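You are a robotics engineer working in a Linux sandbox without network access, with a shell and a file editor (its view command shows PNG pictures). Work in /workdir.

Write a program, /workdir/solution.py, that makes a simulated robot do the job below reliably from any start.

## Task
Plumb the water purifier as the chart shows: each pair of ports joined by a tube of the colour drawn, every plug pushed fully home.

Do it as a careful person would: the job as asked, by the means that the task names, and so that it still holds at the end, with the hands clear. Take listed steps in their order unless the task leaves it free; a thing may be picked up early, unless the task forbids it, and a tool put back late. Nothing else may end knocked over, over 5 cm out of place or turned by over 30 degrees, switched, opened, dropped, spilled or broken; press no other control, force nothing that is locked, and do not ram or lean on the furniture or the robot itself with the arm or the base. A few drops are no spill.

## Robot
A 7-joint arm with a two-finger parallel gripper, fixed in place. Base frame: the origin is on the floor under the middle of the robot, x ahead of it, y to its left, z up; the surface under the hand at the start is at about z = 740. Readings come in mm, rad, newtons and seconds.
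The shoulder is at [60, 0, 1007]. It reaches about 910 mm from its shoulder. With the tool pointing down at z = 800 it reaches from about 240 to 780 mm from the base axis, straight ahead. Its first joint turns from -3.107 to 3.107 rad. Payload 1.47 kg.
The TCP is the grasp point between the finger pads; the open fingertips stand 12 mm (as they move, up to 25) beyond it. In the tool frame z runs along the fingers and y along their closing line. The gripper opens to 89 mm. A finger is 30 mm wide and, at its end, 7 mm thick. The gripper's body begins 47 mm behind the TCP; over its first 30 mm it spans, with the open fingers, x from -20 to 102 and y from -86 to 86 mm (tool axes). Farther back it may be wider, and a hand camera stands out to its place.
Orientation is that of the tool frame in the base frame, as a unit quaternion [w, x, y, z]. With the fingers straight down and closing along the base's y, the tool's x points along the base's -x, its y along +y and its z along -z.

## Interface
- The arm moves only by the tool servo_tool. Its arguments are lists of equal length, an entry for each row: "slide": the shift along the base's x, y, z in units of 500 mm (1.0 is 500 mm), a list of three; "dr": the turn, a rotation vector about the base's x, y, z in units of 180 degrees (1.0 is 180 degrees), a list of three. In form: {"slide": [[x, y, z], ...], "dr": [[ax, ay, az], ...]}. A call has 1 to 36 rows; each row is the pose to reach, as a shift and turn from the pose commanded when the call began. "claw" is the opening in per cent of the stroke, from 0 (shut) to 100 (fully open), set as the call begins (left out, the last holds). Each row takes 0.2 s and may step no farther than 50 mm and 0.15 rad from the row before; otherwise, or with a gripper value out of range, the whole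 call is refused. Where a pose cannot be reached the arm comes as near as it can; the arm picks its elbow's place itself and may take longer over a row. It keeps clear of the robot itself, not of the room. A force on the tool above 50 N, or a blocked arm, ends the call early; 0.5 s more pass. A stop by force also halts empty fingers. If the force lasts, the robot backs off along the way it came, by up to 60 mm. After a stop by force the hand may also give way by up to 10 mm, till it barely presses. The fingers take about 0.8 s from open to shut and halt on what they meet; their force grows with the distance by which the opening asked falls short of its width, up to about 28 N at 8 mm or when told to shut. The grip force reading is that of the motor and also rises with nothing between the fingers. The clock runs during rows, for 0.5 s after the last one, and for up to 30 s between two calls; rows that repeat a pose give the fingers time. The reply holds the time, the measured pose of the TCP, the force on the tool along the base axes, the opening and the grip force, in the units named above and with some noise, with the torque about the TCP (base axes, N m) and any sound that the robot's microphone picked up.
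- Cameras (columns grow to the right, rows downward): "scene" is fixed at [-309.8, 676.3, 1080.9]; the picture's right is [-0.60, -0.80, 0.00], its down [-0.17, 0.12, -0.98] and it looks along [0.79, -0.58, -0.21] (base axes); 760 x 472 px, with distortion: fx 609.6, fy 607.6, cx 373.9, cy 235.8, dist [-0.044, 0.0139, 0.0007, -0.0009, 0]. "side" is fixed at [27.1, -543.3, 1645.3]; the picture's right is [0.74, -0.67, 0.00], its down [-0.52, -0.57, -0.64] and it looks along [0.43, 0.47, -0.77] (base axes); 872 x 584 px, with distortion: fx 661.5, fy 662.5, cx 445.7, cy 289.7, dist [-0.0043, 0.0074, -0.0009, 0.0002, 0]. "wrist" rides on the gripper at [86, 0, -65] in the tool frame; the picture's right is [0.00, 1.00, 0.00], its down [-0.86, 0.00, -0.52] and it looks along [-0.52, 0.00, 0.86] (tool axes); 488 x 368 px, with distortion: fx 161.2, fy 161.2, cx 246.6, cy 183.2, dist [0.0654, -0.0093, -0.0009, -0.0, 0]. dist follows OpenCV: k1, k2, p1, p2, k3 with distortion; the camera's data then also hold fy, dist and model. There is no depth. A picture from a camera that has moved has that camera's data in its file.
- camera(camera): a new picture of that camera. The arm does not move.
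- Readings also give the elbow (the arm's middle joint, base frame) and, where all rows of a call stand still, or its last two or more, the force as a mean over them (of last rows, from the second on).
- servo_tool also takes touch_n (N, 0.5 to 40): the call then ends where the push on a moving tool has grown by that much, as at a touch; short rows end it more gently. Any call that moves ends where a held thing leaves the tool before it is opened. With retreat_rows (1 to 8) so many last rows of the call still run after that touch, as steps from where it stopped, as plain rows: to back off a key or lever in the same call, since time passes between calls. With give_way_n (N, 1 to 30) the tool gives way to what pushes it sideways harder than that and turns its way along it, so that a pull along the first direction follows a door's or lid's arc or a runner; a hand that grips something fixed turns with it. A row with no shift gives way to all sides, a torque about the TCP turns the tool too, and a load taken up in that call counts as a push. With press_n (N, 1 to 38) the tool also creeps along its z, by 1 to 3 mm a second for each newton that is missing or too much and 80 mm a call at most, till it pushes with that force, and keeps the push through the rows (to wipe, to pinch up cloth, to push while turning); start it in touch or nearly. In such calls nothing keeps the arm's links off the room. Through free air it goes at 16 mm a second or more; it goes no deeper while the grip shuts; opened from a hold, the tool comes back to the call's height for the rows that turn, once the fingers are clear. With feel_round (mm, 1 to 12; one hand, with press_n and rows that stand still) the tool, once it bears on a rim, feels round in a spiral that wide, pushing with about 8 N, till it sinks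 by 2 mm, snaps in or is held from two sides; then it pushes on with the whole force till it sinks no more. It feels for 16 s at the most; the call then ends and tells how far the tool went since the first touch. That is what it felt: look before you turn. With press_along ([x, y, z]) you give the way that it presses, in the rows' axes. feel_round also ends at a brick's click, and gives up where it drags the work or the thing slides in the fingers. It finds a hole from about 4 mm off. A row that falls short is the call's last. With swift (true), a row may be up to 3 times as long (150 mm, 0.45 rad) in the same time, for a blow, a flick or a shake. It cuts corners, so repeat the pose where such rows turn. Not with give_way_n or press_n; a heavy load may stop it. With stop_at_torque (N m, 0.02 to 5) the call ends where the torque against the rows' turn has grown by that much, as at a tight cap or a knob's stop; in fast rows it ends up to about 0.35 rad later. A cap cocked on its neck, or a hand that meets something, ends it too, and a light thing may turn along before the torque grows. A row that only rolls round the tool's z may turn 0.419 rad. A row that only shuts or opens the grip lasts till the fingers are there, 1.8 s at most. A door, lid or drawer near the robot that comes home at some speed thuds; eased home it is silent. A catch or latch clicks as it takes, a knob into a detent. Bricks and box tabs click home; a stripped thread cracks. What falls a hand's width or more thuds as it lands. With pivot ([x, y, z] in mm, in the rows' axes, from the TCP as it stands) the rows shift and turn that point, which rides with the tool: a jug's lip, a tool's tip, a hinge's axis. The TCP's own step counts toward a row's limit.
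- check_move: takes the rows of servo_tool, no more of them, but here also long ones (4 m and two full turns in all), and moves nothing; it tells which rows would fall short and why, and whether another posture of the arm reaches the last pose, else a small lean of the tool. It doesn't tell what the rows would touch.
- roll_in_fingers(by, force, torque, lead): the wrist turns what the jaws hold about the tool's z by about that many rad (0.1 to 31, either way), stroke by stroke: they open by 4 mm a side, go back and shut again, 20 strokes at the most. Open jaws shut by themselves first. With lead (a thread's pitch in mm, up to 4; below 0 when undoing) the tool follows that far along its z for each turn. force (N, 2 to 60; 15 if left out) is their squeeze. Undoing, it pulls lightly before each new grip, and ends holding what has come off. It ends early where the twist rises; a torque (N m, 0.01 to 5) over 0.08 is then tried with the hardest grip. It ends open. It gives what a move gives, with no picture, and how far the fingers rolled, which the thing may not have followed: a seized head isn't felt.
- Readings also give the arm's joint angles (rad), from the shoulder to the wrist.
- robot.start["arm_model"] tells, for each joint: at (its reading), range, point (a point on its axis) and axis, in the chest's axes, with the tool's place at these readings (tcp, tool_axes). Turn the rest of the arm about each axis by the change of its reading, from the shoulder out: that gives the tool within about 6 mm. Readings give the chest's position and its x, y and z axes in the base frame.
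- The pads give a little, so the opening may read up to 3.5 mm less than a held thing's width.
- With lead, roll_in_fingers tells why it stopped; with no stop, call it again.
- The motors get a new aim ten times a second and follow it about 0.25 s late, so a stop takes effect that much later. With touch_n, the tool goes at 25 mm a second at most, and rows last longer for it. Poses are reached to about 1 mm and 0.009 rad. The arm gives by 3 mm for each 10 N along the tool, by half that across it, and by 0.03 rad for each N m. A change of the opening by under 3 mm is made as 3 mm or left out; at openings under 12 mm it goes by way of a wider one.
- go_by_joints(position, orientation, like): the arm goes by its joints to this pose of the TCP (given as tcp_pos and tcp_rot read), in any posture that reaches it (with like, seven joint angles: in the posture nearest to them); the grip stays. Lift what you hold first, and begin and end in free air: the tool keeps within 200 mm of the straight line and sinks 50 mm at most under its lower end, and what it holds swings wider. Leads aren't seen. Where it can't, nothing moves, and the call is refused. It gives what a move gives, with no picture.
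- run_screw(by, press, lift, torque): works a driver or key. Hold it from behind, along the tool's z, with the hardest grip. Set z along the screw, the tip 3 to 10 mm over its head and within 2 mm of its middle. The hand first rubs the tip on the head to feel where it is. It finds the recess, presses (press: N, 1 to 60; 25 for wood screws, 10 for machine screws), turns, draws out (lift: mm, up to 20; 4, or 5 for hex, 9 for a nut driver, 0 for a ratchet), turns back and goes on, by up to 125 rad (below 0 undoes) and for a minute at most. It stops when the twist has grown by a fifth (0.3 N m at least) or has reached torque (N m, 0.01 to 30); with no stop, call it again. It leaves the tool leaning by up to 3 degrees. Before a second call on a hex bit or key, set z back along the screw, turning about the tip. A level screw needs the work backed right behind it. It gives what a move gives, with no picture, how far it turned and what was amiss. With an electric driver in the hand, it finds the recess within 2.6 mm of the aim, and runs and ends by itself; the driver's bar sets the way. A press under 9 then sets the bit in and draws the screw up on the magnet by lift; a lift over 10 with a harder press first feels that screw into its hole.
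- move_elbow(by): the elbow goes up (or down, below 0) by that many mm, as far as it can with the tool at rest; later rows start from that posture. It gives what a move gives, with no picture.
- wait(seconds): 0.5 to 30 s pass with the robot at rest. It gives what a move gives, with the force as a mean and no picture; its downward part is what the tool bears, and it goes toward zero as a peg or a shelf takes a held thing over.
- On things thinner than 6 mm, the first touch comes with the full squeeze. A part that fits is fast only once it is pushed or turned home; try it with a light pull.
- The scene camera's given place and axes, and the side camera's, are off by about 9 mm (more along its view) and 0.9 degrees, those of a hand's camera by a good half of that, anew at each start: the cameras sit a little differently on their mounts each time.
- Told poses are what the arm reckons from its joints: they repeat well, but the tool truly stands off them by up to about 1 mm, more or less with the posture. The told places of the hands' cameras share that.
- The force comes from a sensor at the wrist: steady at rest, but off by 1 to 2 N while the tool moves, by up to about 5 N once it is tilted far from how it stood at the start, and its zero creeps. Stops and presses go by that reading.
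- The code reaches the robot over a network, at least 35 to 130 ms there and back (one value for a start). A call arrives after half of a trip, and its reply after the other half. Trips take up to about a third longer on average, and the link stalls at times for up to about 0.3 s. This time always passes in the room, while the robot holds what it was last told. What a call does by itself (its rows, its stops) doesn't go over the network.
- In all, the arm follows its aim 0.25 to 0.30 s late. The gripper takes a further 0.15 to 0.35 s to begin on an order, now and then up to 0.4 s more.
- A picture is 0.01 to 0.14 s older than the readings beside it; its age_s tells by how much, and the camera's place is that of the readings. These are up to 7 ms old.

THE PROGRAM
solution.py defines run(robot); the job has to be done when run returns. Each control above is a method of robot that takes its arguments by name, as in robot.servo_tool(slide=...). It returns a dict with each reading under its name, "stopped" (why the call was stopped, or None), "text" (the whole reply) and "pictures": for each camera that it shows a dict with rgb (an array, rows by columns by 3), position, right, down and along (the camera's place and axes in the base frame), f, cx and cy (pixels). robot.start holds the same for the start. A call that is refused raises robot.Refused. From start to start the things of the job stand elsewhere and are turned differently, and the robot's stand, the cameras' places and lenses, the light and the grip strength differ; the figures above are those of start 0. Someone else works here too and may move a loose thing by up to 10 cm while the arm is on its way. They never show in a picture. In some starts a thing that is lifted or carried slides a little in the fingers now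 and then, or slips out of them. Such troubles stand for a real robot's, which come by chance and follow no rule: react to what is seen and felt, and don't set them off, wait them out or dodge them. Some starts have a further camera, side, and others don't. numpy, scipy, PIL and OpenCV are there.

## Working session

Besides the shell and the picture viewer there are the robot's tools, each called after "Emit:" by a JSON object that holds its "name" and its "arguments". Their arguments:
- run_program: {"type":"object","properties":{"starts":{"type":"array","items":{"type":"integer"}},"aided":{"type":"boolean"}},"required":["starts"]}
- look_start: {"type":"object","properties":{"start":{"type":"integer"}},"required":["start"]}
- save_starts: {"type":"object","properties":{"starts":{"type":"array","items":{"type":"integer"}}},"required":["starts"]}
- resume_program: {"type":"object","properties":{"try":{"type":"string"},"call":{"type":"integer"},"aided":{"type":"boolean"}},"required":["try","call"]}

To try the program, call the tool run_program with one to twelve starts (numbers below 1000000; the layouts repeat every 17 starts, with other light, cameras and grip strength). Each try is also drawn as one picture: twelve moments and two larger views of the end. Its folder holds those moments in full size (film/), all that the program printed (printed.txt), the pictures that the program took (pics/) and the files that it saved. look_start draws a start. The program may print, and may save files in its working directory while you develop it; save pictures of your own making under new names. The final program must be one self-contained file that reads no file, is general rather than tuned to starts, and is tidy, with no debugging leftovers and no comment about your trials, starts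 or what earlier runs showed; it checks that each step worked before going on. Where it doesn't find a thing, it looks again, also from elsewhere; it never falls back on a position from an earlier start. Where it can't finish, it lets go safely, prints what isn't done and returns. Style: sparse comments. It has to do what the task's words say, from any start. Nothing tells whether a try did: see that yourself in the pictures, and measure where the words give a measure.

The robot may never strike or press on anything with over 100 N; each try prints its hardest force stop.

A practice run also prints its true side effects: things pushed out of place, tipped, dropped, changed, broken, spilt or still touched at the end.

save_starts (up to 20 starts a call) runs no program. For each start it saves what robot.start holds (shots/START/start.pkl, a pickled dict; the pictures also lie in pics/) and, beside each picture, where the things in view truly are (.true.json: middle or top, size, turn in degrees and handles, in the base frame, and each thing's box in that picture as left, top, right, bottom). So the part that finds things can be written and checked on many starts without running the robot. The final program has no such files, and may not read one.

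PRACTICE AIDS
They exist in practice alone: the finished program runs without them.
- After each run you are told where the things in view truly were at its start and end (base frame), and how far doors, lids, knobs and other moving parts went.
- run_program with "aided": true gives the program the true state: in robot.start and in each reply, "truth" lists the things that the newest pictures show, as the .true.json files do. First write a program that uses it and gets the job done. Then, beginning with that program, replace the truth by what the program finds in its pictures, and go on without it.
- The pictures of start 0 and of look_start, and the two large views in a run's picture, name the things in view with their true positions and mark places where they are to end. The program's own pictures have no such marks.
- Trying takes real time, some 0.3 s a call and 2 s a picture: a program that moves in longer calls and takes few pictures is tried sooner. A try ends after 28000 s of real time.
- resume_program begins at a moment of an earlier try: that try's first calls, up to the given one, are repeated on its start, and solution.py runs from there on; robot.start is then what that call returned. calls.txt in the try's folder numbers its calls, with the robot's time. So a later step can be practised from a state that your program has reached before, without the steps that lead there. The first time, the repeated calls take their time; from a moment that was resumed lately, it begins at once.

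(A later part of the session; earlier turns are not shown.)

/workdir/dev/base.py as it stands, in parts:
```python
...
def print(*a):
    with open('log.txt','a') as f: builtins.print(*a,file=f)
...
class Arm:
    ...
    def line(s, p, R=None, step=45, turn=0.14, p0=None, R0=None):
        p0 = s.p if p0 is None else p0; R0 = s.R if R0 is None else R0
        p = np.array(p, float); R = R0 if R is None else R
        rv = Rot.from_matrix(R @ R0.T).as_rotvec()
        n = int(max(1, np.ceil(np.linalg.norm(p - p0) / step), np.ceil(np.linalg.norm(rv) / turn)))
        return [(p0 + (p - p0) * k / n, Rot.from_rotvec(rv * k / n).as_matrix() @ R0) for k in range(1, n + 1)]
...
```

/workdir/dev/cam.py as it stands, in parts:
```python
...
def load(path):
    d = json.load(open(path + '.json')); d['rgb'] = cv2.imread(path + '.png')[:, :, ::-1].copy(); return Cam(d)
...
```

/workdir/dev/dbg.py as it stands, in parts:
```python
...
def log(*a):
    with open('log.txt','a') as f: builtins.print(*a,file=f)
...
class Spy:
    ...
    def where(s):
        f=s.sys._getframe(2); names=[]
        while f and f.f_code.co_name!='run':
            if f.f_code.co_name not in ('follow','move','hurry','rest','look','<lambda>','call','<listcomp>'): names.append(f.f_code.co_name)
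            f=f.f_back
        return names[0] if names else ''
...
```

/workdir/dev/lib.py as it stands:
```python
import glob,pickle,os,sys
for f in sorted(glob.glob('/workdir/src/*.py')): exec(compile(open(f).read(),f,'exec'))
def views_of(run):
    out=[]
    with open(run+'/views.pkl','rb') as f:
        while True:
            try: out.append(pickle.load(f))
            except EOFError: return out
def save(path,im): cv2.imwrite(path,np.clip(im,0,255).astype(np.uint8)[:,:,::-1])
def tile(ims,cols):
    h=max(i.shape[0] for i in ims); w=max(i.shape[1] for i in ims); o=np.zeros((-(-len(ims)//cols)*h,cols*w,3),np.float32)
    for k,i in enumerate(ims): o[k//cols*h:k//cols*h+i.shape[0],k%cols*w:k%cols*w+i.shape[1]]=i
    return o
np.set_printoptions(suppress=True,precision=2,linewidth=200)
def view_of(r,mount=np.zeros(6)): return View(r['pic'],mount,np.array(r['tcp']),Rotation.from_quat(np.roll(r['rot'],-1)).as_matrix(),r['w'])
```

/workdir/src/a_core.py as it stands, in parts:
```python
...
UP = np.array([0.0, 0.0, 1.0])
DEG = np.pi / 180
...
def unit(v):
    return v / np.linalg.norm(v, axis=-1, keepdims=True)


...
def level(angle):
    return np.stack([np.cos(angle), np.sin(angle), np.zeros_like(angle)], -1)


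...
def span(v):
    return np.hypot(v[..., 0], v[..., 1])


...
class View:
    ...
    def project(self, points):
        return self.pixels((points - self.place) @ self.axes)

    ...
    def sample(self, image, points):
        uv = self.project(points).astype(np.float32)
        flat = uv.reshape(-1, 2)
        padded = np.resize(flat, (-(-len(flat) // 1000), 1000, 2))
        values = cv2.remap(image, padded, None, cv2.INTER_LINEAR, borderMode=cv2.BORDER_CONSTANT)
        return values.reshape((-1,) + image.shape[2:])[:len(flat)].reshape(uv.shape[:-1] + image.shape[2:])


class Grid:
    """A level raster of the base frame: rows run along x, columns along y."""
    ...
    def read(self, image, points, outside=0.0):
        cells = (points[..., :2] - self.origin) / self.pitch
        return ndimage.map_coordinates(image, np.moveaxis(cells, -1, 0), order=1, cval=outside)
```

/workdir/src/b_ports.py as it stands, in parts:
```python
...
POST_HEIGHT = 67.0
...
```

```bash
cd /workdir && cat > src/c_tubes.py <<'E'
COLOURS = ("red", "white", "blue", "black")
STEM, SLEEVE, TUBE = 15.0, 26.0, 212.0
SLEEVE_RADIUS, TUBE_RADIUS = 7.0, 3.2


def ramp(value, low, high):
    return np.clip((value - low) / (high - low), 0, 1)


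class Palette:
    """Tells the tubes' colours from the table's, whatever the exposure and the light."""

    def __init__(self, views, ports):
        places = np.array(list(ports.values()))
        rings = (places[:, None] + 7.2 * level(np.arange(12) * 30 * DEG)).reshape(-1, 3)
        around = Grid(places.mean(0) - UP * POST_HEIGHT, 110, 360, 10).points
        around = around[np.abs(around[..., 1] - places[:, 1].mean()) > 250]
        whites, tables = [], []
        for view in views:
            ring, table = (view.sample(view.rgb, p)[view.sample(view.clear, p) > 0.9] for p in (rings, around))
            if len(ring) > 40 and len(table) > 100:
                white = np.median(ring, 0)
                whites.append(white / white[1])
                tables.append(np.median(table, 0) / white)
        self.white, self.table = np.median(whites, 0), np.median(tables, 0)

    def maps(self, view):
        """How much each pixel is like each tube colour, a plug's grey stem and the bare table."""
        def bareness(rgb):
            tint = np.log((rgb + 0.02) / (self.table + 0.02))
            return ramp(np.hypot(tint[..., 0] - tint[..., 1], tint[..., 2] - tint[..., 1]), 0.17, 0.07)

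        rgb = cv2.GaussianBlur(view.rgb, (0, 0), 0.5) / (200 * self.white).astype(np.float32)
        bare = (bareness(rgb) > 0.3) & (view.clear > 0)
        if bare.sum() > 2000:
            rgb = rgb * (self.table / np.median(rgb[bare], 0))
        table = bareness(rgb) * view.clear
        light = cv2.blur(table * rgb[..., 1] / self.table[1], (21, 21))
        rgb = rgb / ((light + 0.05) / (cv2.blur(table, (21, 21)) + 0.05))[..., None]
        r, g, b = np.moveaxis(rgb, -1, 0)
        red_of_table, _, blue_of_table = self.table / self.table[1]
        red = ramp((r - red_of_table * g) / (r + 0.1), 0.06, 0.42)
        blue = ramp((b - r) / (b + 0.1), 0.02, 0.45)
        grey = ramp((b + 0.01) / (g + 0.01), blue_of_table + 0.03, 0.95) * ramp(red + blue, 0.5, 0.1)
        white = grey * ramp(g, 0.45, 0.78)
        black = ramp(rgb.max(-1), 0.65, 0.3) * np.minimum(2.5 * grey, 1)
        stem = grey * ramp(g, 0.25, 0.42)
        return (np.dstack([red, white, blue, black, stem, table]) * view.clear[..., None]).astype(np.float32)


E
cat > tmp/t.py <<'E'
exec(open('dev/lib.py').read())
ims=[]
for r in sorted(glob.glob('runs/016_*'))[2:5]:
    L=views_of(r); ports,mount=pickle.load(open(r+'/ports.pkl','rb')); V=[view_of(l,mount) for l in L]
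    pal=Palette(V[:-1],ports)
    for i in (-6,-2):
        m=pal.maps(V[i])[:240]
        ims+=[V[i].rgb[:240], m[...,0:1]*[255,0,0]+m[...,1:2]*[255,255,255]+m[...,2:3]*[0,60,255]+m[...,3:4]*[0,255,0], m[...,4:5]*[255,255,255]+m[...,5:6]*[90,70,0]]
save('tmp/a.png',tile(ims,3))
E
python3 tmp/t.py
```

```text
(no output)
```

View /workdir/tmp/a.png

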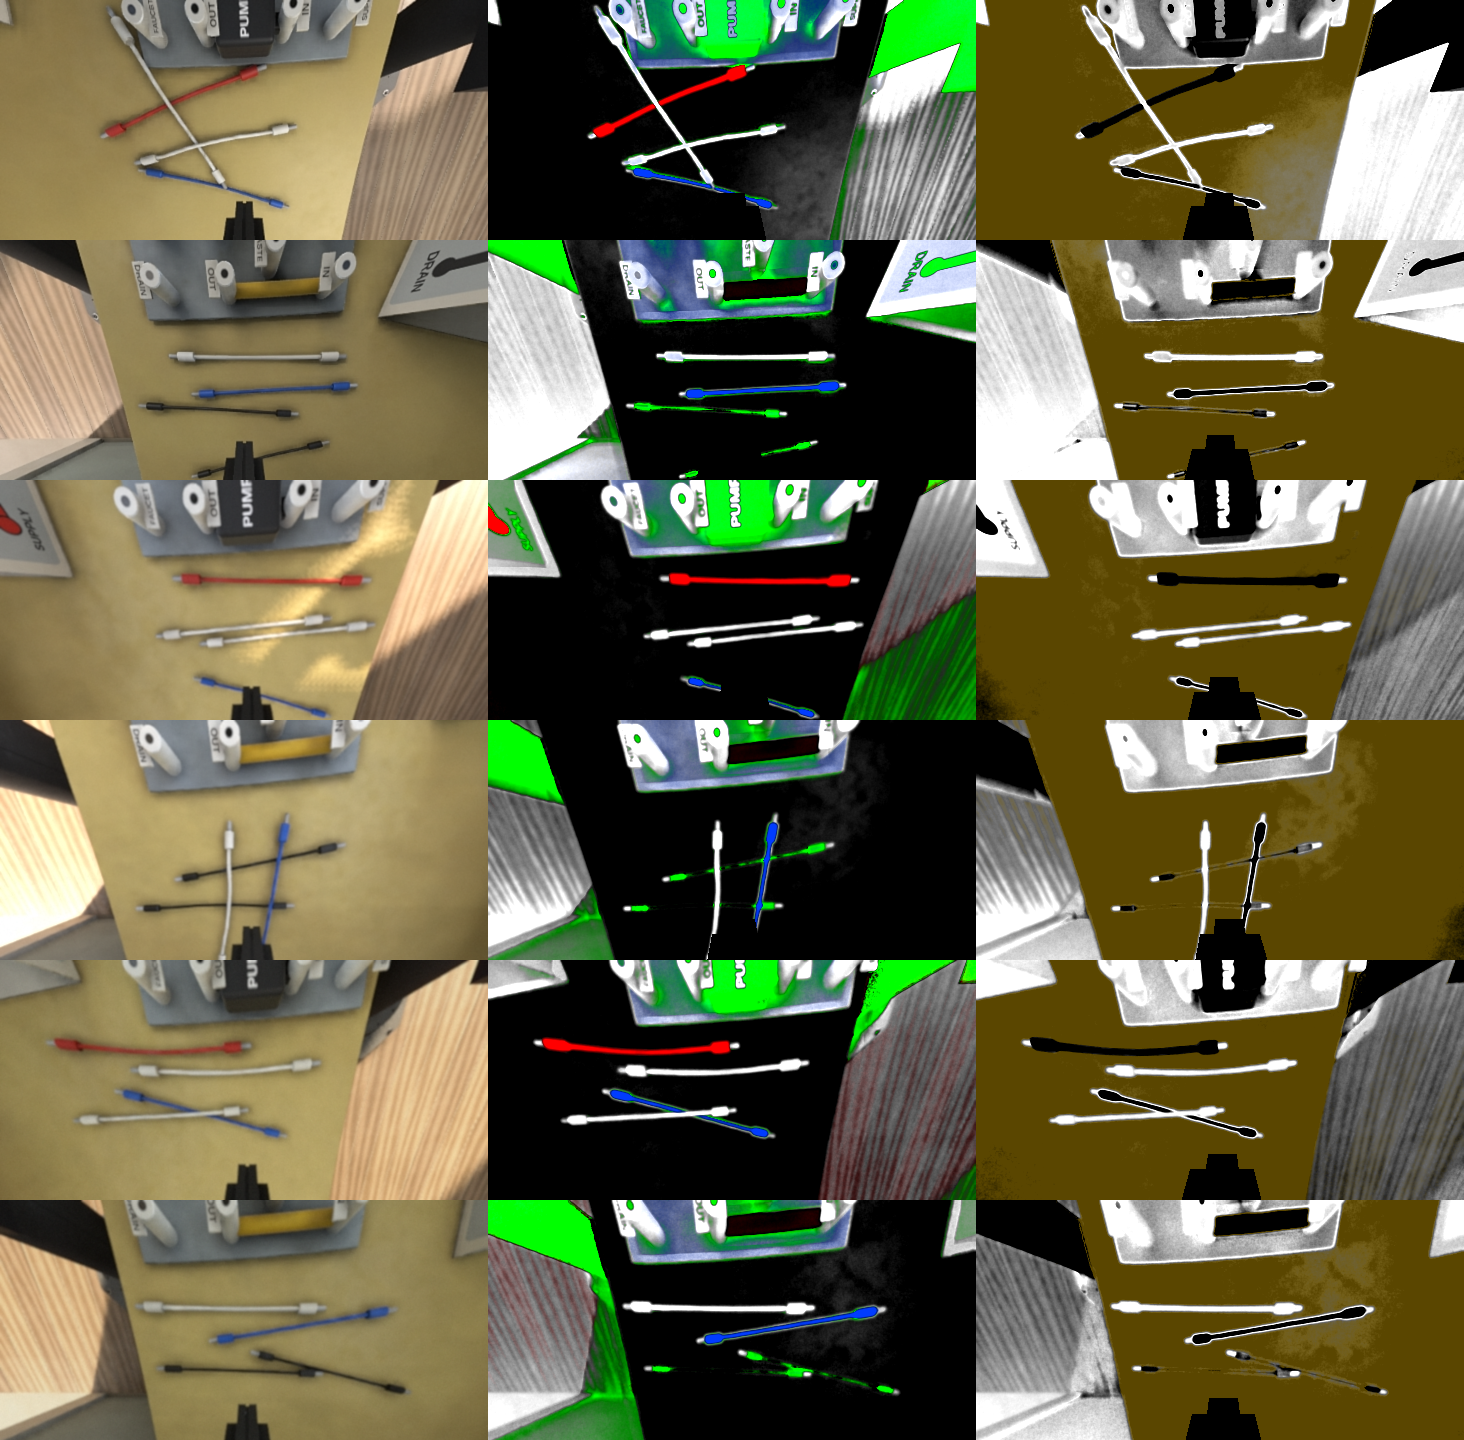

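```bash
cd /workdir && python3 - <<'E'
s=open('src/c_tubes.py').read()
a=s.index('        table = bareness(rgb) * view.clear')
s=s[:a]+'''        table = bareness(rgb) * view.clear
        light = rgb[..., 1] / self.table[1]
        weight = table * np.minimum(light, 1) ** 4
        light = (cv2.blur(weight * light, (27, 27)) + 0.01) / (cv2.blur(weight, (27, 27)) + 0.01)
        r, g, b = np.moveaxis(rgb / light[..., None], -1, 0)
        red_of_table, _, blue_of_table = self.table / self.table[1]
        red = ramp((r - red_of_table * g) / (r + 0.1), 0.1, 0.5)
        blue = ramp((b - r) / (b + 0.1), 0.06, 0.5)
        grey = ramp((b + 0.01) / (g + 0.01), blue_of_table + 0.06, 0.97) * ramp(red + blue, 0.5, 0.1)
        white = grey * ramp(g, 0.4, 0.75)
        black = ramp(np.maximum(r, b), 0.68, 0.36) * (0.7 + 0.3 * grey) * ramp(red + blue, 0.8, 0.3)
        stem = grey * ramp(g, 0.25, 0.42)
        return (np.dstack([red, white, blue, black, stem, table]) * view.clear[..., None]).astype(np.float32)


STEM_MAP, TABLE_MAP = 4, 5
# Stations along a plug, from the sleeve's middle toward the tip: place, offset, map, weight.
PLUG_PATTERN = np.array(
    [(u, v, 0, 1 / 25) for u in (-11, -6, 0, 6, 11) for v in (-5.5, -3, 0, 3, 5.5)]
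    + [(u, v, 0, -0.5 / 10) for u in (-10, -5, 0, 5, 10) for v in (-9.5, 9.5)]
    + [(u, v, 0, -0.5 / 12) for u in (-19, -15.5, 15.5) for v in (-6.5, 6.5)] * 2
    + [(u, v, 0, 0.25 / 6) for u in (-17, -23, -29) for v in (-1.2, 1.2)]
    + [(u, v, 0, -0.25 / 6) for u in (-24, -29, -34) for v in (-6.5, 6.5)]
    + [(u, v, 1, 0.35 / 8) for u in (16, 19, 22, 25.5) for v in (-1.5, 1.5)]
    + [(u, v, 1, -0.2 / 6) for u in (18, 22, 26) for v in (-6, 6)]
    + [(u, v, 1, -0.15 / 4) for u in (31, 35) for v in (-1.5, 1.5)])


def across(view, points, tangents):
    return unit(np.cross(tangents, points - view.place) + 1e-9)


def plug_match(view, colour, centres, stems):
    """How well plugs with these sleeve middles and stem directions match the view; about 1 at best."""
    u, v, kind, weight = PLUG_PATTERN.T
    side = across(view, centres, stems)
    points = centres[..., None, :] + u[:, None] * stems[..., None, :] + v[:, None] * side[..., None, :]
    values = view.sample(view.maps[..., [colour, STEM_MAP]], points)
    return np.where(kind > 0, values[..., 1], values[..., 0]) @ weight


def tube_match(view, colour, points):
    """How much of a ridge of the colour the view shows at each point of these curves."""
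    side = across(view, points, np.gradient(points, axis=-2))
    image = np.ascontiguousarray(view.maps[..., colour])
    left, middle, right = (view.sample(image, points + v * side) for v in (-7, 0, 7))
    return middle - 0.3 * (left + right) - 0.4 * np.minimum(left, right)


def best_of(score, guess, spread, rounds=7, count=160):
    """Cross-entropy search: narrows a cloud of guesses onto the best score."""
    random = np.random.default_rng(0)
    best, cloud = np.array(guess, float), guess + spread * random.normal(size=(count, len(guess)))
    for _ in range(rounds):
        cloud[0] = best
        values = score(cloud)
        elite = cloud[np.argsort(-values)[:count // 8]]
        best, top = elite[0], values.max()
        mix = random.normal(size=(count, len(elite))) / np.sqrt(len(elite))
        cloud = (best + elite.mean(0)) / 2 + 1.15 * mix @ (elite - elite.mean(0))
        cloud += 0.02 * spread * random.normal(size=cloud.shape)
    return best, top


def plug_candidates(view, grid, colour, least=0.3):
    """Places and headings at which a plug may lie on the grid's level."""
    maps = view.sample(view.maps[..., [colour, STEM_MAP]], grid.points)
    reach = int(40 / grid.pitch) + 1
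    u, v, kind, weight = PLUG_PATTERN.T
    cells = np.argwhere(cv2.blur(maps[..., 0], (5, 5)) > 0.4)
    padded = np.pad(maps, ((reach, reach), (reach, reach), (0, 0)))
    score, heading = np.zeros(grid.shape), np.zeros(grid.shape)
    for angle in np.arange(36) * 10 * DEG:
        steps = (u[:, None] * level(angle) + v[:, None] * level(angle + np.pi / 2)) / grid.pitch
        i, j = (np.rint(steps[:, k]).astype(int) + cells[:, k:k + 1] + reach for k in (0, 1))
        value = padded[i, j, kind.astype(int)] @ weight
        better = value > score[tuple(cells.T)]
        score[tuple(cells[better].T)], heading[tuple(cells[better].T)] = value[better], angle
    peaks = np.argwhere((score == ndimage.maximum_filter(score, 7)) & (score > least))
    peaks = peaks[np.argsort(-score[tuple(peaks.T)])[:10]]
    return [(grid.at(cell), heading[tuple(cell)]) for cell in peaks]


def bent(centre, headings, pitches):
    """Tubes that leave a plug at `centre`; the angles give the way of each of 21 pieces and the far plug."""
    ways = level(headings) * np.cos(pitches)[..., None] + UP * np.sin(pitches)[..., None]
    lengths = np.r_[SLEEVE / 2, np.full(20, (TUBE - 0) / 20), SLEEVE / 2]
    points = centre[..., None, :] + np.cumsum(ways * lengths[:, None], -2)
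    return points[..., :-1, :], points[..., -1, :], ways


def bends(knots):
    """Spreads angles given at evenly spaced knots over the pieces of a tube."""
    at = np.r_[0, (np.arange(20) + 0.5) / 20, 1] * (knots.shape[-1] - 1)
    return knots @ np.maximum(0, 1 - np.abs(at - np.arange(knots.shape[-1])[:, None]))


class Tube:
    def __init__(self, colour, curve, plugs, stems, clarity, score):
        self.colour, self.curve, self.plugs, self.stems = colour, curve, plugs, stems
        self.clarity, self.score = clarity, score


def trace(view, colour, centre, heading):
    """Follows a lying tube from a plug to its other end."""
    def shape(x):
        headings = bends(heading + np.pi + np.cumsum(x[:, 2:], 1))
        near = centre + np.c_[x[:, :2], np.zeros(len(x))]
        curve, far, ways = bent(near, headings, 0 * headings)
        return curve - 2 * UP, np.stack([near, far], 1), np.stack([-ways[:, 0], ways[:, -1]], 1)

    def score(x):
        curve, plugs, stems = shape(x)
        stiffness = 0.05 * (np.diff(x[:, 3:]) ** 2).sum(1) + 0.03 * (x[:, 3:] ** 2).sum(1)
        return 2 * tube_match(view, colour, curve).mean(1) + plug_match(view, colour, plugs, stems).sum(1) / 2 - stiffness

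    x, value = best_of(score, np.zeros(7), np.array([1, 1, 0.12, 0.2, 0.2, 0.2, 0.2]), rounds=9, count=320)
    curve, plugs, stems = (part[0] for part in shape(x[None]))
    return Tube(colour, curve, plugs, stems, plug_match(view, colour, plugs, stems), value)


def lying_tubes(view, grid, colours):
    tubes = []
    for colour in colours:
        found = [trace(view, colour, *candidate) for candidate in plug_candidates(view, grid, colour)]
        kept = []
        for tube in sorted(found, key=lambda t: -t.score):
            shared = [np.mean(span(tube.curve[:, None] - other.curve[None]).min(1) < 7) for other in kept]
            if tube.score > 1.0 and max(shared, default=0) < 0.6:
                kept.append(tube)
        tubes += kept
    return tubes


'''
open('src/c_tubes.py','w').write(s)
E
cat >> dev/lib.py <<'E'
def draw(v,tubes,k=1.6,rows=250):
    im=cv2.resize(v.rgb[:rows],None,fx=k,fy=k,interpolation=cv2.INTER_CUBIC); P=lambda p:((v.project(p)+.5)*k*8-4).astype(np.int32)
    for t in tubes:
        cv2.polylines(im,[P(t.curve)],False,(0,255,0),1,cv2.LINE_8,3)
        for c,s in zip(t.plugs,t.stems): cv2.polylines(im,[P(np.array([c-13*s,c+28*s]))],False,(255,0,255),1,cv2.LINE_8,3)
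        cv2.putText(im,'%s %.1f'%(COLOURS[t.colour][:3],t.score),tuple(P(t.curve[7])//8),0,.45,(0,0,0))
    return im
E
cat > tmp/t.py <<'E'
exec(open('dev/lib.py').read())
import time
ims=[]
for r in sorted(glob.glob('runs/016_*')):
    L=views_of(r); ports,mount=pickle.load(open(r+'/ports.pkl','rb')); V=[view_of(l,mount) for l in L]
    pal=Palette(V[:-1],ports); c=np.mean(list(ports.values()),0)
    for i,side in ((-6,1),(-2,-1)):
        t0=time.time(); v=V[i]; v.maps=pal.maps(v)
        T=lying_tubes(v,Grid(c+[30,side*370,-60],300,190,1.5),range(4))
        tr=np.array([t['centre'] for t in L[i]['truth'] if 'plug' in t['name']])
        print(r[-2:],side,round(time.time()-t0,1),[(COLOURS[t.colour],round(t.score,2),t.clarity.round(2).tolist(),[round(float(span(tr-(p+7.5*s)).min()),1) for p,s in zip(t.plugs,t.stems)]) for t in T])
        ims.append(draw(v,T,1.3))
save('tmp/a.png',tile(ims,3))
E
python3 tmp/t.py | sed 's/np.float64//g'
```

```text
18 1 3.1 [('red', (3.33), [1.3, 1.45], [0.9, 3.3]), ('red', (1.6), [0.78, 0.0], [88.6, 104.5]), ('red', (1.18), [0.64, 0.0], [61.3, 146.0]), ('red', (1.15), [0.78, 0.0], [85.7, 156.0]), ('red', (1.03), [0.8, 0.15], [78.2, 144.7]), ('white', (3.36), [1.55, 1.51], [2.8, 2.1]), ('white', (3.2), [1.42, 1.2], [1.5, 3.4]), ('white', (1.76), [0.85, -0.0], [50.1, 94.2]), ('white', (1.68), [0.88, 0.02], [79.0, 75.0]), ('white', (1.5), [1.0, 0.24], [63.2, 189.7]), ('white', (1.02), [0.32, 0.19], [51.8, 233.1]), ('blue', (2.15), [1.3, 0.28], [71.7, 151.8]), ('blue', (1.25), [0.43, 0.0], [69.7, 162.4]), ('black', (1.13), [0.48, 0.47], [55.5, 100.5])]
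18 -1 2.7 [('white', (3.48), [1.53, 1.54], [2.5, 2.5]), ('white', (1.64), [0.79, 0.66], [105.9, 118.8]), ('white', (1.62), [0.78, 0.19], [121.9, 15.0]), ('blue', (3.35), [1.43, 1.39], [3.7, 0.6]), ('blue', (1.61), [0.89, 0.0], [101.7, 105.4]), ('blue', (1.53), [0.92, 0.0], [121.5, 125.3]), ('black', (2.24), [0.89, 1.0], [84.0, 97.5]), ('black', (1.97), [1.05, 0.8], [120.8, 112.1]), ('black', (1.36), [0.81, 0.54], [133.1, 133.8]), ('black', (1.08), [0.01, 0.36], [194.4, 80.8]), ('black', (1.05), [0.6, 0.0], [63.8, 70.7])]
20 1 2.7 [('red', (3.45), [1.49, 1.5], [3.7, 0.7]), ('red', (1.25), [0.66, 0.1], [32.2, 148.1]), ('red', (1.01), [1.06, 0.0], [103.1, 324.9]), ('white', (3.44), [1.52, 1.48], [0.8, 2.9]), ('white', (2.98), [1.37, 1.37], [1.1, 3.7]), ('white', (1.4), [0.75, 0.03], [115.8, 108.9]), ('blue', (2.44), [1.19, 1.29], [121.7, 121.5]), ('blue', (1.47), [0.67, 0.0], [39.4, 218.4]), ('black', (1.19), [0.18, 0.42], [117.9, 112.2])]
20 -1 2.1 [('white', (3.47), [1.53, 1.53], [3.9, 0.3]), ('white', (1.62), [0.34, 0.65], [84.7, 69.3]), ('white', (1.47), [0.83, 0.0], [65.4, 65.2]), ('blue', (3.39), [1.53, 1.42], [3.0, 1.3]), ('blue', (1.6), [0.51, 0.0], [89.0, 92.9]), ('blue', (1.48), [0.56, 0.0], [47.4, 31.5]), ('black', (2.62), [1.18, 1.14], [64.1, 77.7]), ('black', (2.54), [1.27, 1.11], [158.7, 178.3]), ('black', (1.18), [0.6, 0.38], [183.3, 92.7]), ('black', (1.06), [0.79, 0.0], [120.2, 90.6])]
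26 1 3.0 [('red', (3.28), [1.41, 1.41], [1.3, 4.3]), ('red', (1.53), [0.77, 0.22], [101.6, 115.8]), ('red', (1.16), [0.79, 0.0], [95.2, 157.6]), ('white', (3.4), [1.47, 1.49], [2.7, 1.5]), ('white', (3.35), [1.53, 1.37], [3.5, 0.6]), ('white', (1.6), [0.99, 0.0], [96.9, 125.9]), ('white', (1.5), [0.97, 0.0], [96.2, 131.4]), ('white', (1.14), [0.96, 0.0], [71.7, 152.7]), ('blue', (2.8), [1.27, 1.41], [127.1, 20.9]), ('blue', (1.31), [0.63, 0.0], [11.2, 94.2]), ('black', (1.64), [0.65, 0.4], [9.8, 119.2])]
26 -1 2.7 [('white', (3.44), [1.48, 1.54], [0.8, 3.7]), ('white', (1.96), [0.91, 0.7], [112.3, 136.3]), ('white', (1.56), [0.88, 0.2], [97.0, 145.1]), ('white', (1.08), [0.52, 0.41], [96.5, 56.9]), ('white', (1.01), [0.57, 0.76], [192.0, 49.1]), ('blue', (3.38), [1.46, 1.4], [2.6, 1.5]), ('blue', (1.72), [0.64, 0.32], [83.1, 98.8]), ('blue', (1.57), [0.68, 0.0], [96.8, 99.9]), ('black', (2.53), [1.1, 1.1], [100.2, 105.7]), ('black', (1.61), [0.64, 0.46], [159.3, 115.0]), ('black', (1.58), [1.12, 0.98], [115.2, 172.9]), ('black', (1.52), [0.69, 0.41], [89.2, 60.5]), ('black', (1.48), [0.47, 0.51], [174.8, 109.7])]
29 1 2.5 [('red', (3.29), [1.41, 1.38], [5.0, 1.4]), ('red', (1.35), [0.63, 0.0], [101.2, 102.1]), ('white', (3.18), [1.38, 1.39], [1.3, 3.3]), ('white', (3.15), [1.37, 1.42], [1.6, 4.1]), ('white', (1.29), [0.89, 0.54], [19.7, 168.5]), ('white', (1.17), [0.8, 0.0], [69.2, 109.9]), ('blue', (1.7), [1.09, 1.09], [183.5, 78.4])]
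29 -1 2.0 [('white', (2.43), [1.41, 0.17], [2.2, 10.4]), ('white', (2.06), [1.04, 0.3], [87.3, 91.0]), ('white', (1.33), [0.97, 0.0], [67.8, 183.7]), ('white', (1.3), [0.95, 0.0], [104.2, 108.2]), ('blue', (1.89), [1.39, 0.0], [1.7, 16.4]), ('blue', (1.49), [0.74, 0.17], [100.8, 105.6]), ('blue', (1.46), [0.73, 0.2], [106.5, 108.9]), ('blue', (1.15), [0.53, 0.32], [107.4, 136.7]), ('black', (2.42), [1.16, 1.12], [83.9, 106.1]), ('black', (2.22), [0.98, 1.1], [122.7, 179.9]), ('black', (1.42), [0.68, 0.37], [119.3, 259.3])]
31 1 2.9 [('red', (3.12), [1.43, 1.33], [1.9, 3.2]), ('red', (1.16), [0.5, 0.19], [36.3, 98.2]), ('red', (1.15), [0.48, 0.0], [25.2, 136.4]), ('white', (3.36), [1.43, 1.47], [2.3, 2.6]), ('white', (3.25), [1.41, 1.33], [1.7, 3.9]), ('white', (1.53), [0.93, 0.13], [52.7, 35.4]), ('white', (1.34), [0.91, 0.56], [74.2, 77.0]), ('blue', (2.53), [1.23, 1.3], [81.6, 49.9])]
31 -1 2.5 [('white', (3.41), [1.46, 1.48], [2.8, 2.6]), ('white', (1.74), [0.94, 0.07], [56.5, 115.2]), ('white', (1.7), [0.93, 0.23], [54.6, 33.0]), ('white', (1.29), [0.94, 0.2], [58.0, 176.4]), ('blue', (3.16), [1.36, 1.39], [3.7, 2.5]), ('blue', (1.04), [0.59, 0.0], [18.2, 156.5]), ('black', (2.38), [0.97, 1.2], [141.9, 71.6]), ('black', (2.31), [0.95, 1.06], [102.5, 95.5]), ('black', (1.65), [0.73, 0.9], [97.0, 96.0]), ('black', (1.48), [0.74, 0.33], [56.2, 228.8]), ('black', (1.16), [0.68, 0.0], [130.7, 85.4]), ('black', (1.11), [0.73, 0.2], [122.2, 129.7])]
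32 1 2.7 [('red', (3.41), [1.46, 1.49], [1.6, 2.6]), ('red', (1.55), [0.61, 0.0], [67.5, 61.8]), ('red', (1.13), [0.63, 0.3], [29.8, 113.4]), ('white', (3.43), [1.49, 1.51], [2.8, 1.7]), ('white', (3.39), [1.4, 1.54], [3.8, 0.1]), ('white', (1.79), [0.86, 0.17], [56.9, 38.4]), ('white', (1.27), [0.79, 0.16], [54.0, 38.3]), ('blue', (2.74), [1.38, 1.33], [123.1, 122.4]), ('blue', (1.35), [0.48, 0.0], [94.7, 84.3]), ('blue', (1.12), [0.57, 0.0], [105.1, 138.3]), ('black', (1.43), [0.75, 0.28], [114.6, 155.1]), ('black', (1.06), [0.29, 0.6], [130.7, 189.9])]
32 -1 2.7 [('white', (3.49), [1.51, 1.56], [5.5, 1.7]), ('white', (1.78), [0.8, 0.32], [71.8, 138.8]), ('white', (1.64), [0.79, 0.0], [75.6, 89.6]), ('white', (1.43), [0.62, 0.48], [82.1, 45.2]), ('white', (1.23), [0.8, 0.19], [38.8, 67.9]), ('blue', (3.39), [1.53, 1.32], [2.8, 1.8]), ('blue', (1.5), [0.63, 0.0], [62.6, 114.6]), ('blue', (1.16), [0.64, 0.2], [60.3, 83.1]), ('black', (2.33), [1.01, 1.09], [153.7, 82.5]), ('black', (2.22), [1.06, 0.91], [87.8, 154.9]), ('black', (1.51), [0.83, 0.2], [65.6, 55.0]), ('black', (1.21), [0.77, 0.28], [60.7, 258.5]), ('black', (1.18), [0.76, 0.51], [92.2, 117.7])]
```

View /workdir/tmp/a.png

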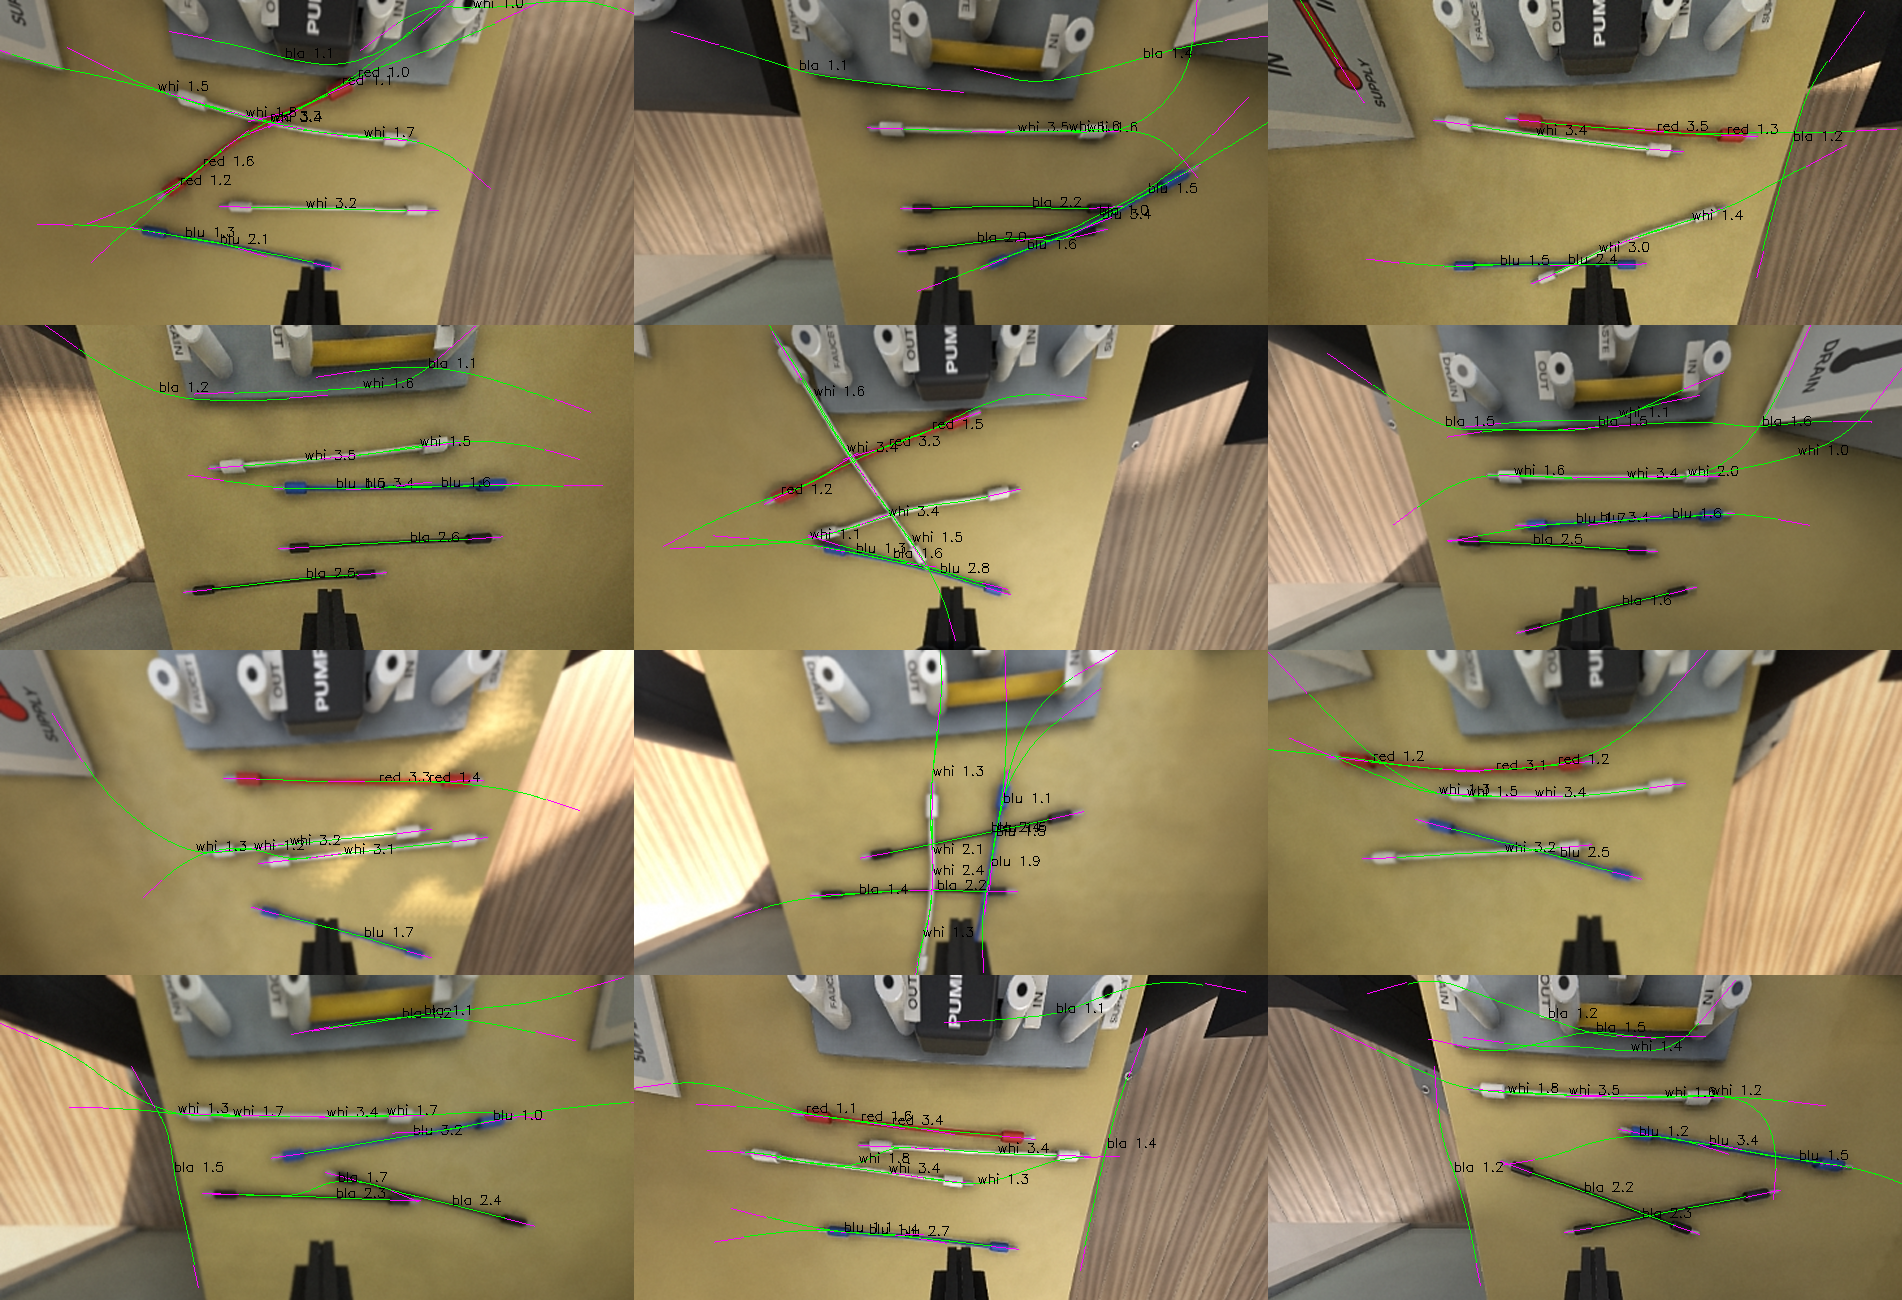

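```bash
cd /workdir
cat > tmp/t.py <<'E'
exec(open('dev/lib.py').read())
r='runs/016_start26'
L=views_of(r); ports,mount=pickle.load(open(r+'/ports.pkl','rb')); V=[view_of(l,mount) for l in L]; P=np.array(list(ports.values())); c=P.mean(0)
ims=[]
for i,z in ((-8,748),(-4,748),(-8,800),(-4,800)):
    side=1 if i==-8 else -1
    g=Grid(np.r_[c[0],c[1]+side*170,z],170,110,0.6); im=V[i].sample(V[i].rgb,g.points)
    for p in P: cv2.circle(im,tuple(((p[:2]-g.origin)/g.pitch)[::-1].astype(int)),3,(255,0,0),-1)
    for k in range(0,im.shape[0],50): cv2.line(im,(0,k),(8,k),(0,0,255),1)
    ims.append(im[::-1,::-1])
ims.append(cv2.resize(V[-1].rgb[:260,130:440],None,fx=2,fy=2,interpolation=cv2.INTER_CUBIC))
save('tmp/a.png',np.hstack([tile(ims[:4],4),np.pad(ims[4],((0,ims[0].shape[0]-520),(0,0),(0,0)))])[:,:])
print(P[:,:2].round().tolist())
E
python3 tmp/t.py
```

```text
[[430.0, 147.0], [496.0, 149.0], [600.0, 153.0], [666.0, 156.0], [446.0, 79.0], [516.0, 82.0], [585.0, 85.0], [655.0, 88.0], [456.0, -164.0], [525.0, -162.0], [595.0, -159.0], [665.0, -156.0], [458.0, -237.0], [541.0, -234.0], [597.0, -205.0], [675.0, -229.0]]
```

View /workdir/tmp/a.png

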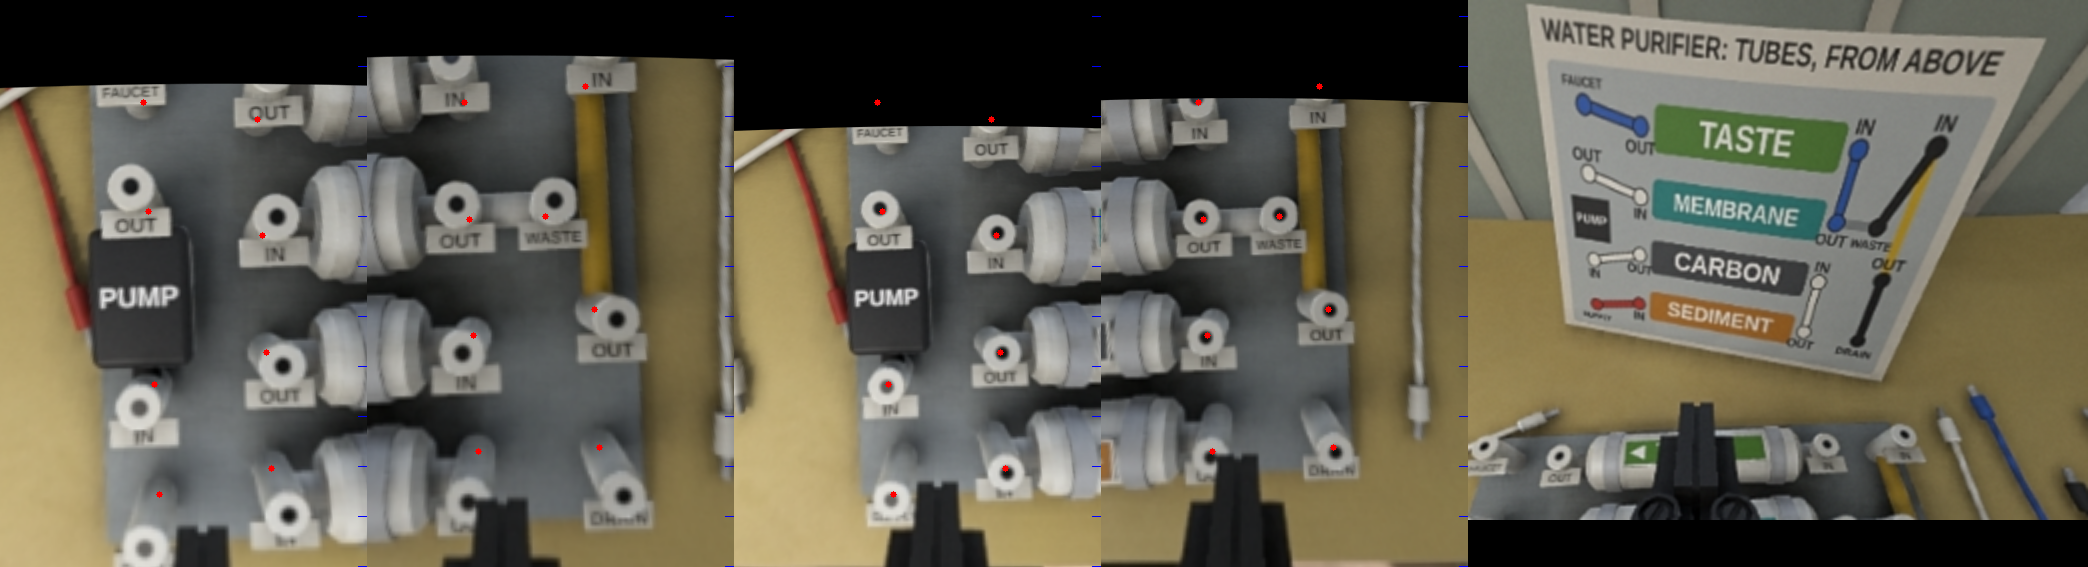

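```bash
cd /workdir && cat > tmp/t.py <<'E'
exec(open('dev/lib.py').read())
r='runs/016_start26'
L=views_of(r); ports,mount=pickle.load(open(r+'/ports.pkl','rb')); v=view_of(L[-1],mount)
uv=(np.array([(1566,322),(1884,380),(2045,40),(1528,4)])-[1468,0])/2+[130,0]
def C(x):
    c=np.array([x[0],x[1],742]); u=level(x[2]+np.pi/2); w=level(x[2])*np.sin(x[3])+UP*np.cos(x[3])
    return np.array([c+u*x[4]/2,c-u*x[4]/2,c-u*x[4]/2+w*x[5],c+u*x[4]/2+w*x[5]])
f=least_squares(lambda x:(v.project(C(x))-uv).ravel(),[780,-50,0,.3,330,300]); print(f.x,f.fun,C(f.x),f.x[3]/DEG)
E
python3 tmp/t.py; grep -h -n "press_n" -r runs/013_start0/solution.py | head; sed -n '/^def run/,$p' runs/013_start0/solution.py; cut -c1-330 runs/013_start0/log.txt | sed 's/ q \[[^]]*\]//' | head -20
```

```text
[813.37 -58.57  -0.22   0.54 426.22 301.98] [-0.41 -0.1  -0.46 -0.07  0.28 -0.58  0.19  0.79] [[ 860.21  149.33  742.  ]
 [ 766.54 -266.47  742.  ]
 [ 918.23 -300.64 1000.87]
 [1011.89  115.16 1000.87]] 30.990968058095024
153:    a.path([(a.p,a.R)]*6,press_n=30,press_along=[0,0,-1],give_way_n=1); print(a.last['tcp_pos'],p2); show(a,'blue')
154:    a.path([(a.p,a.R)]*10,press_n=38,press_along=[0,0,-1],give_way_n=1); print(a.last['tcp_pos']); show(a,'blue')
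156:    a.path([(a.p,a.R)]*6,press_n=3,press_along=[0,0,-1],give_way_n=1); print(a.last['tcp_pos']); show(a,'blue')
def run(robot):
    a = Arm(robot); k=Kin(robot.start)
    A=np.array([474.5,-110,806.9]); B=np.array([544.5,-111,806.9])
    a.go(a.p+[0,0,8]); a.sync()
    R2=rot([1,0,0],-20)@frame([0,0,-1],[0,1,0])
    p2=B+[0,0,30.5+4]-R2@[-3,0,25]
    a.path([(a.p,a.R)]*3+a.line(p2,R2),claw=28); a.sync(); a.go(p2,R2,claw=0); a.pic(); show(a,'blue')
    a.path([(a.p,a.R)]*6,press_n=30,press_along=[0,0,-1],give_way_n=1); print(a.last['tcp_pos'],p2); show(a,'blue')
    a.path([(a.p,a.R)]*10,press_n=38,press_along=[0,0,-1],give_way_n=1); print(a.last['tcp_pos']); show(a,'blue')
    a.pic()
    a.path([(a.p,a.R)]*6,press_n=3,press_along=[0,0,-1],give_way_n=1); print(a.last['tcp_pos']); show(a,'blue')
    a.sync(); a.claw(30); a.pic()
    a.save()
move 1 t 103.6 err [-0.2 -0.3 -7.8] 0.76 F [3.4, -1.0, 2.8] [-0.16, -0.11, 0.08] ['stops so far: 1, the hardest at 50 N'] w 14.1 27.5 None [] 2.1
move 6 t 106.4 err [-2.2  0.1 -1.8] 0.6 F [-0.1, -0.4, -0.2] [0.03, -0.01, -0.02] ['stops so far: 1, the hardest at 50 N'] w 24.8 0.0 None [] 6.5
move 1 t 107.7 err [ 0.   0.7 -0.1] 0.32 F [-0.3, 1.1, -0.1] [0.03, -0.02, -0.01] ['stops so far: 1, the hardest at 50 N'] w 4.8 28.0 None [] 4.5
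pic 0 wrist  1.1
[('blue tube', [507.0, -118.0, 881.0], [[474.0, -109.0, 837.0], [540.0, -120.0, 885.0]], None, None), ('blue tube plug', [474.0, -110.0, 812.0], [0, 0], 180.0, 1), ('blue tube plug', [545.0, -111.0, 817.0], [0, 0], -49.0, 2)]
move 6 t 109.7 err [ 3.3  1.7 -4.4] 2.16 F [-2.8, 0.0, 27.8] [-0.35, 0.05, -0.03] ['stops so far: 1, the hardest at 50 N'] w 4.8 27.1 None [] 7.5
[547.8, -97.9, 859.5] [544.5        -99.63041855 863.86625509]
[('blue tube', [509.0, -117.0, 879.0], [[474.0, -109.0, 837.0], [543.0, -118.0, 881.0]], None, None), ('blue tube plug', [474.0, -110.0, 812.0], [0, 0], 180.0, 1), ('blue tube plug', [545.0, -111.0, 816.0], [0, 0], -51.0, 4)]
move 10 t 111.2 err [ 1.3  2.8 -6.8] 3.09 F [-1.8, 0.0, 4.7] [-0.13, -0.02, -0.01] ['heard: snap', 'stops so far: 2, the hardest at 50 N'] w 4.8 27.8 stopped in row 4: the force on the tool passed its limit at 50 N (the readings are from after the stop); the commanded pose is now t
[545.8, -96.8, 857.1]
[('blue tube', [509.0, -116.0, 878.0], [[474.0, -109.0, 837.0], [540.0, -119.0, 885.0]], None, None), ('blue tube plug', [474.0, -110.0, 812.0], [0, 0], 180.0, 1), ('blue tube plug', [545.0, -111.0, 812.0], [0, 0], -47.0, 1)]
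pic 1 wrist  1.1
move 6 t 113.3 err [-0.7  0.1  0.2] 0.23 F [0.1, -0.1, 3.4] [-0.06, -0.01, 0.01] ['stops so far: 2, the hardest at 50 N'] w 4.8 27.7 None [] 6.9
[545.1, -96.7, 857.3]
[('blue tube', [508.0, -116.0, 878.0], [[545.0, -111.0, 844.0], [477.0, -116.0, 888.0]], None, None), ('blue tube plug', [474.0, -110.0, 812.0], [0, 0], 180.0, 1), ('blue tube plug', [545.0, -111.0, 812.0], [0, 0], -47.0, 1)]
move 4 t 115.2 err [ 0.   0.6 -1.9] 0.47 F [-0.1, 0.1, -0.4] [-0.04, -0.01, -0.02] ['stops so far: 2, the hardest at 50 N'] w 26.9 0.0 None [] 4.0
pic 2 wrist  0.6
```

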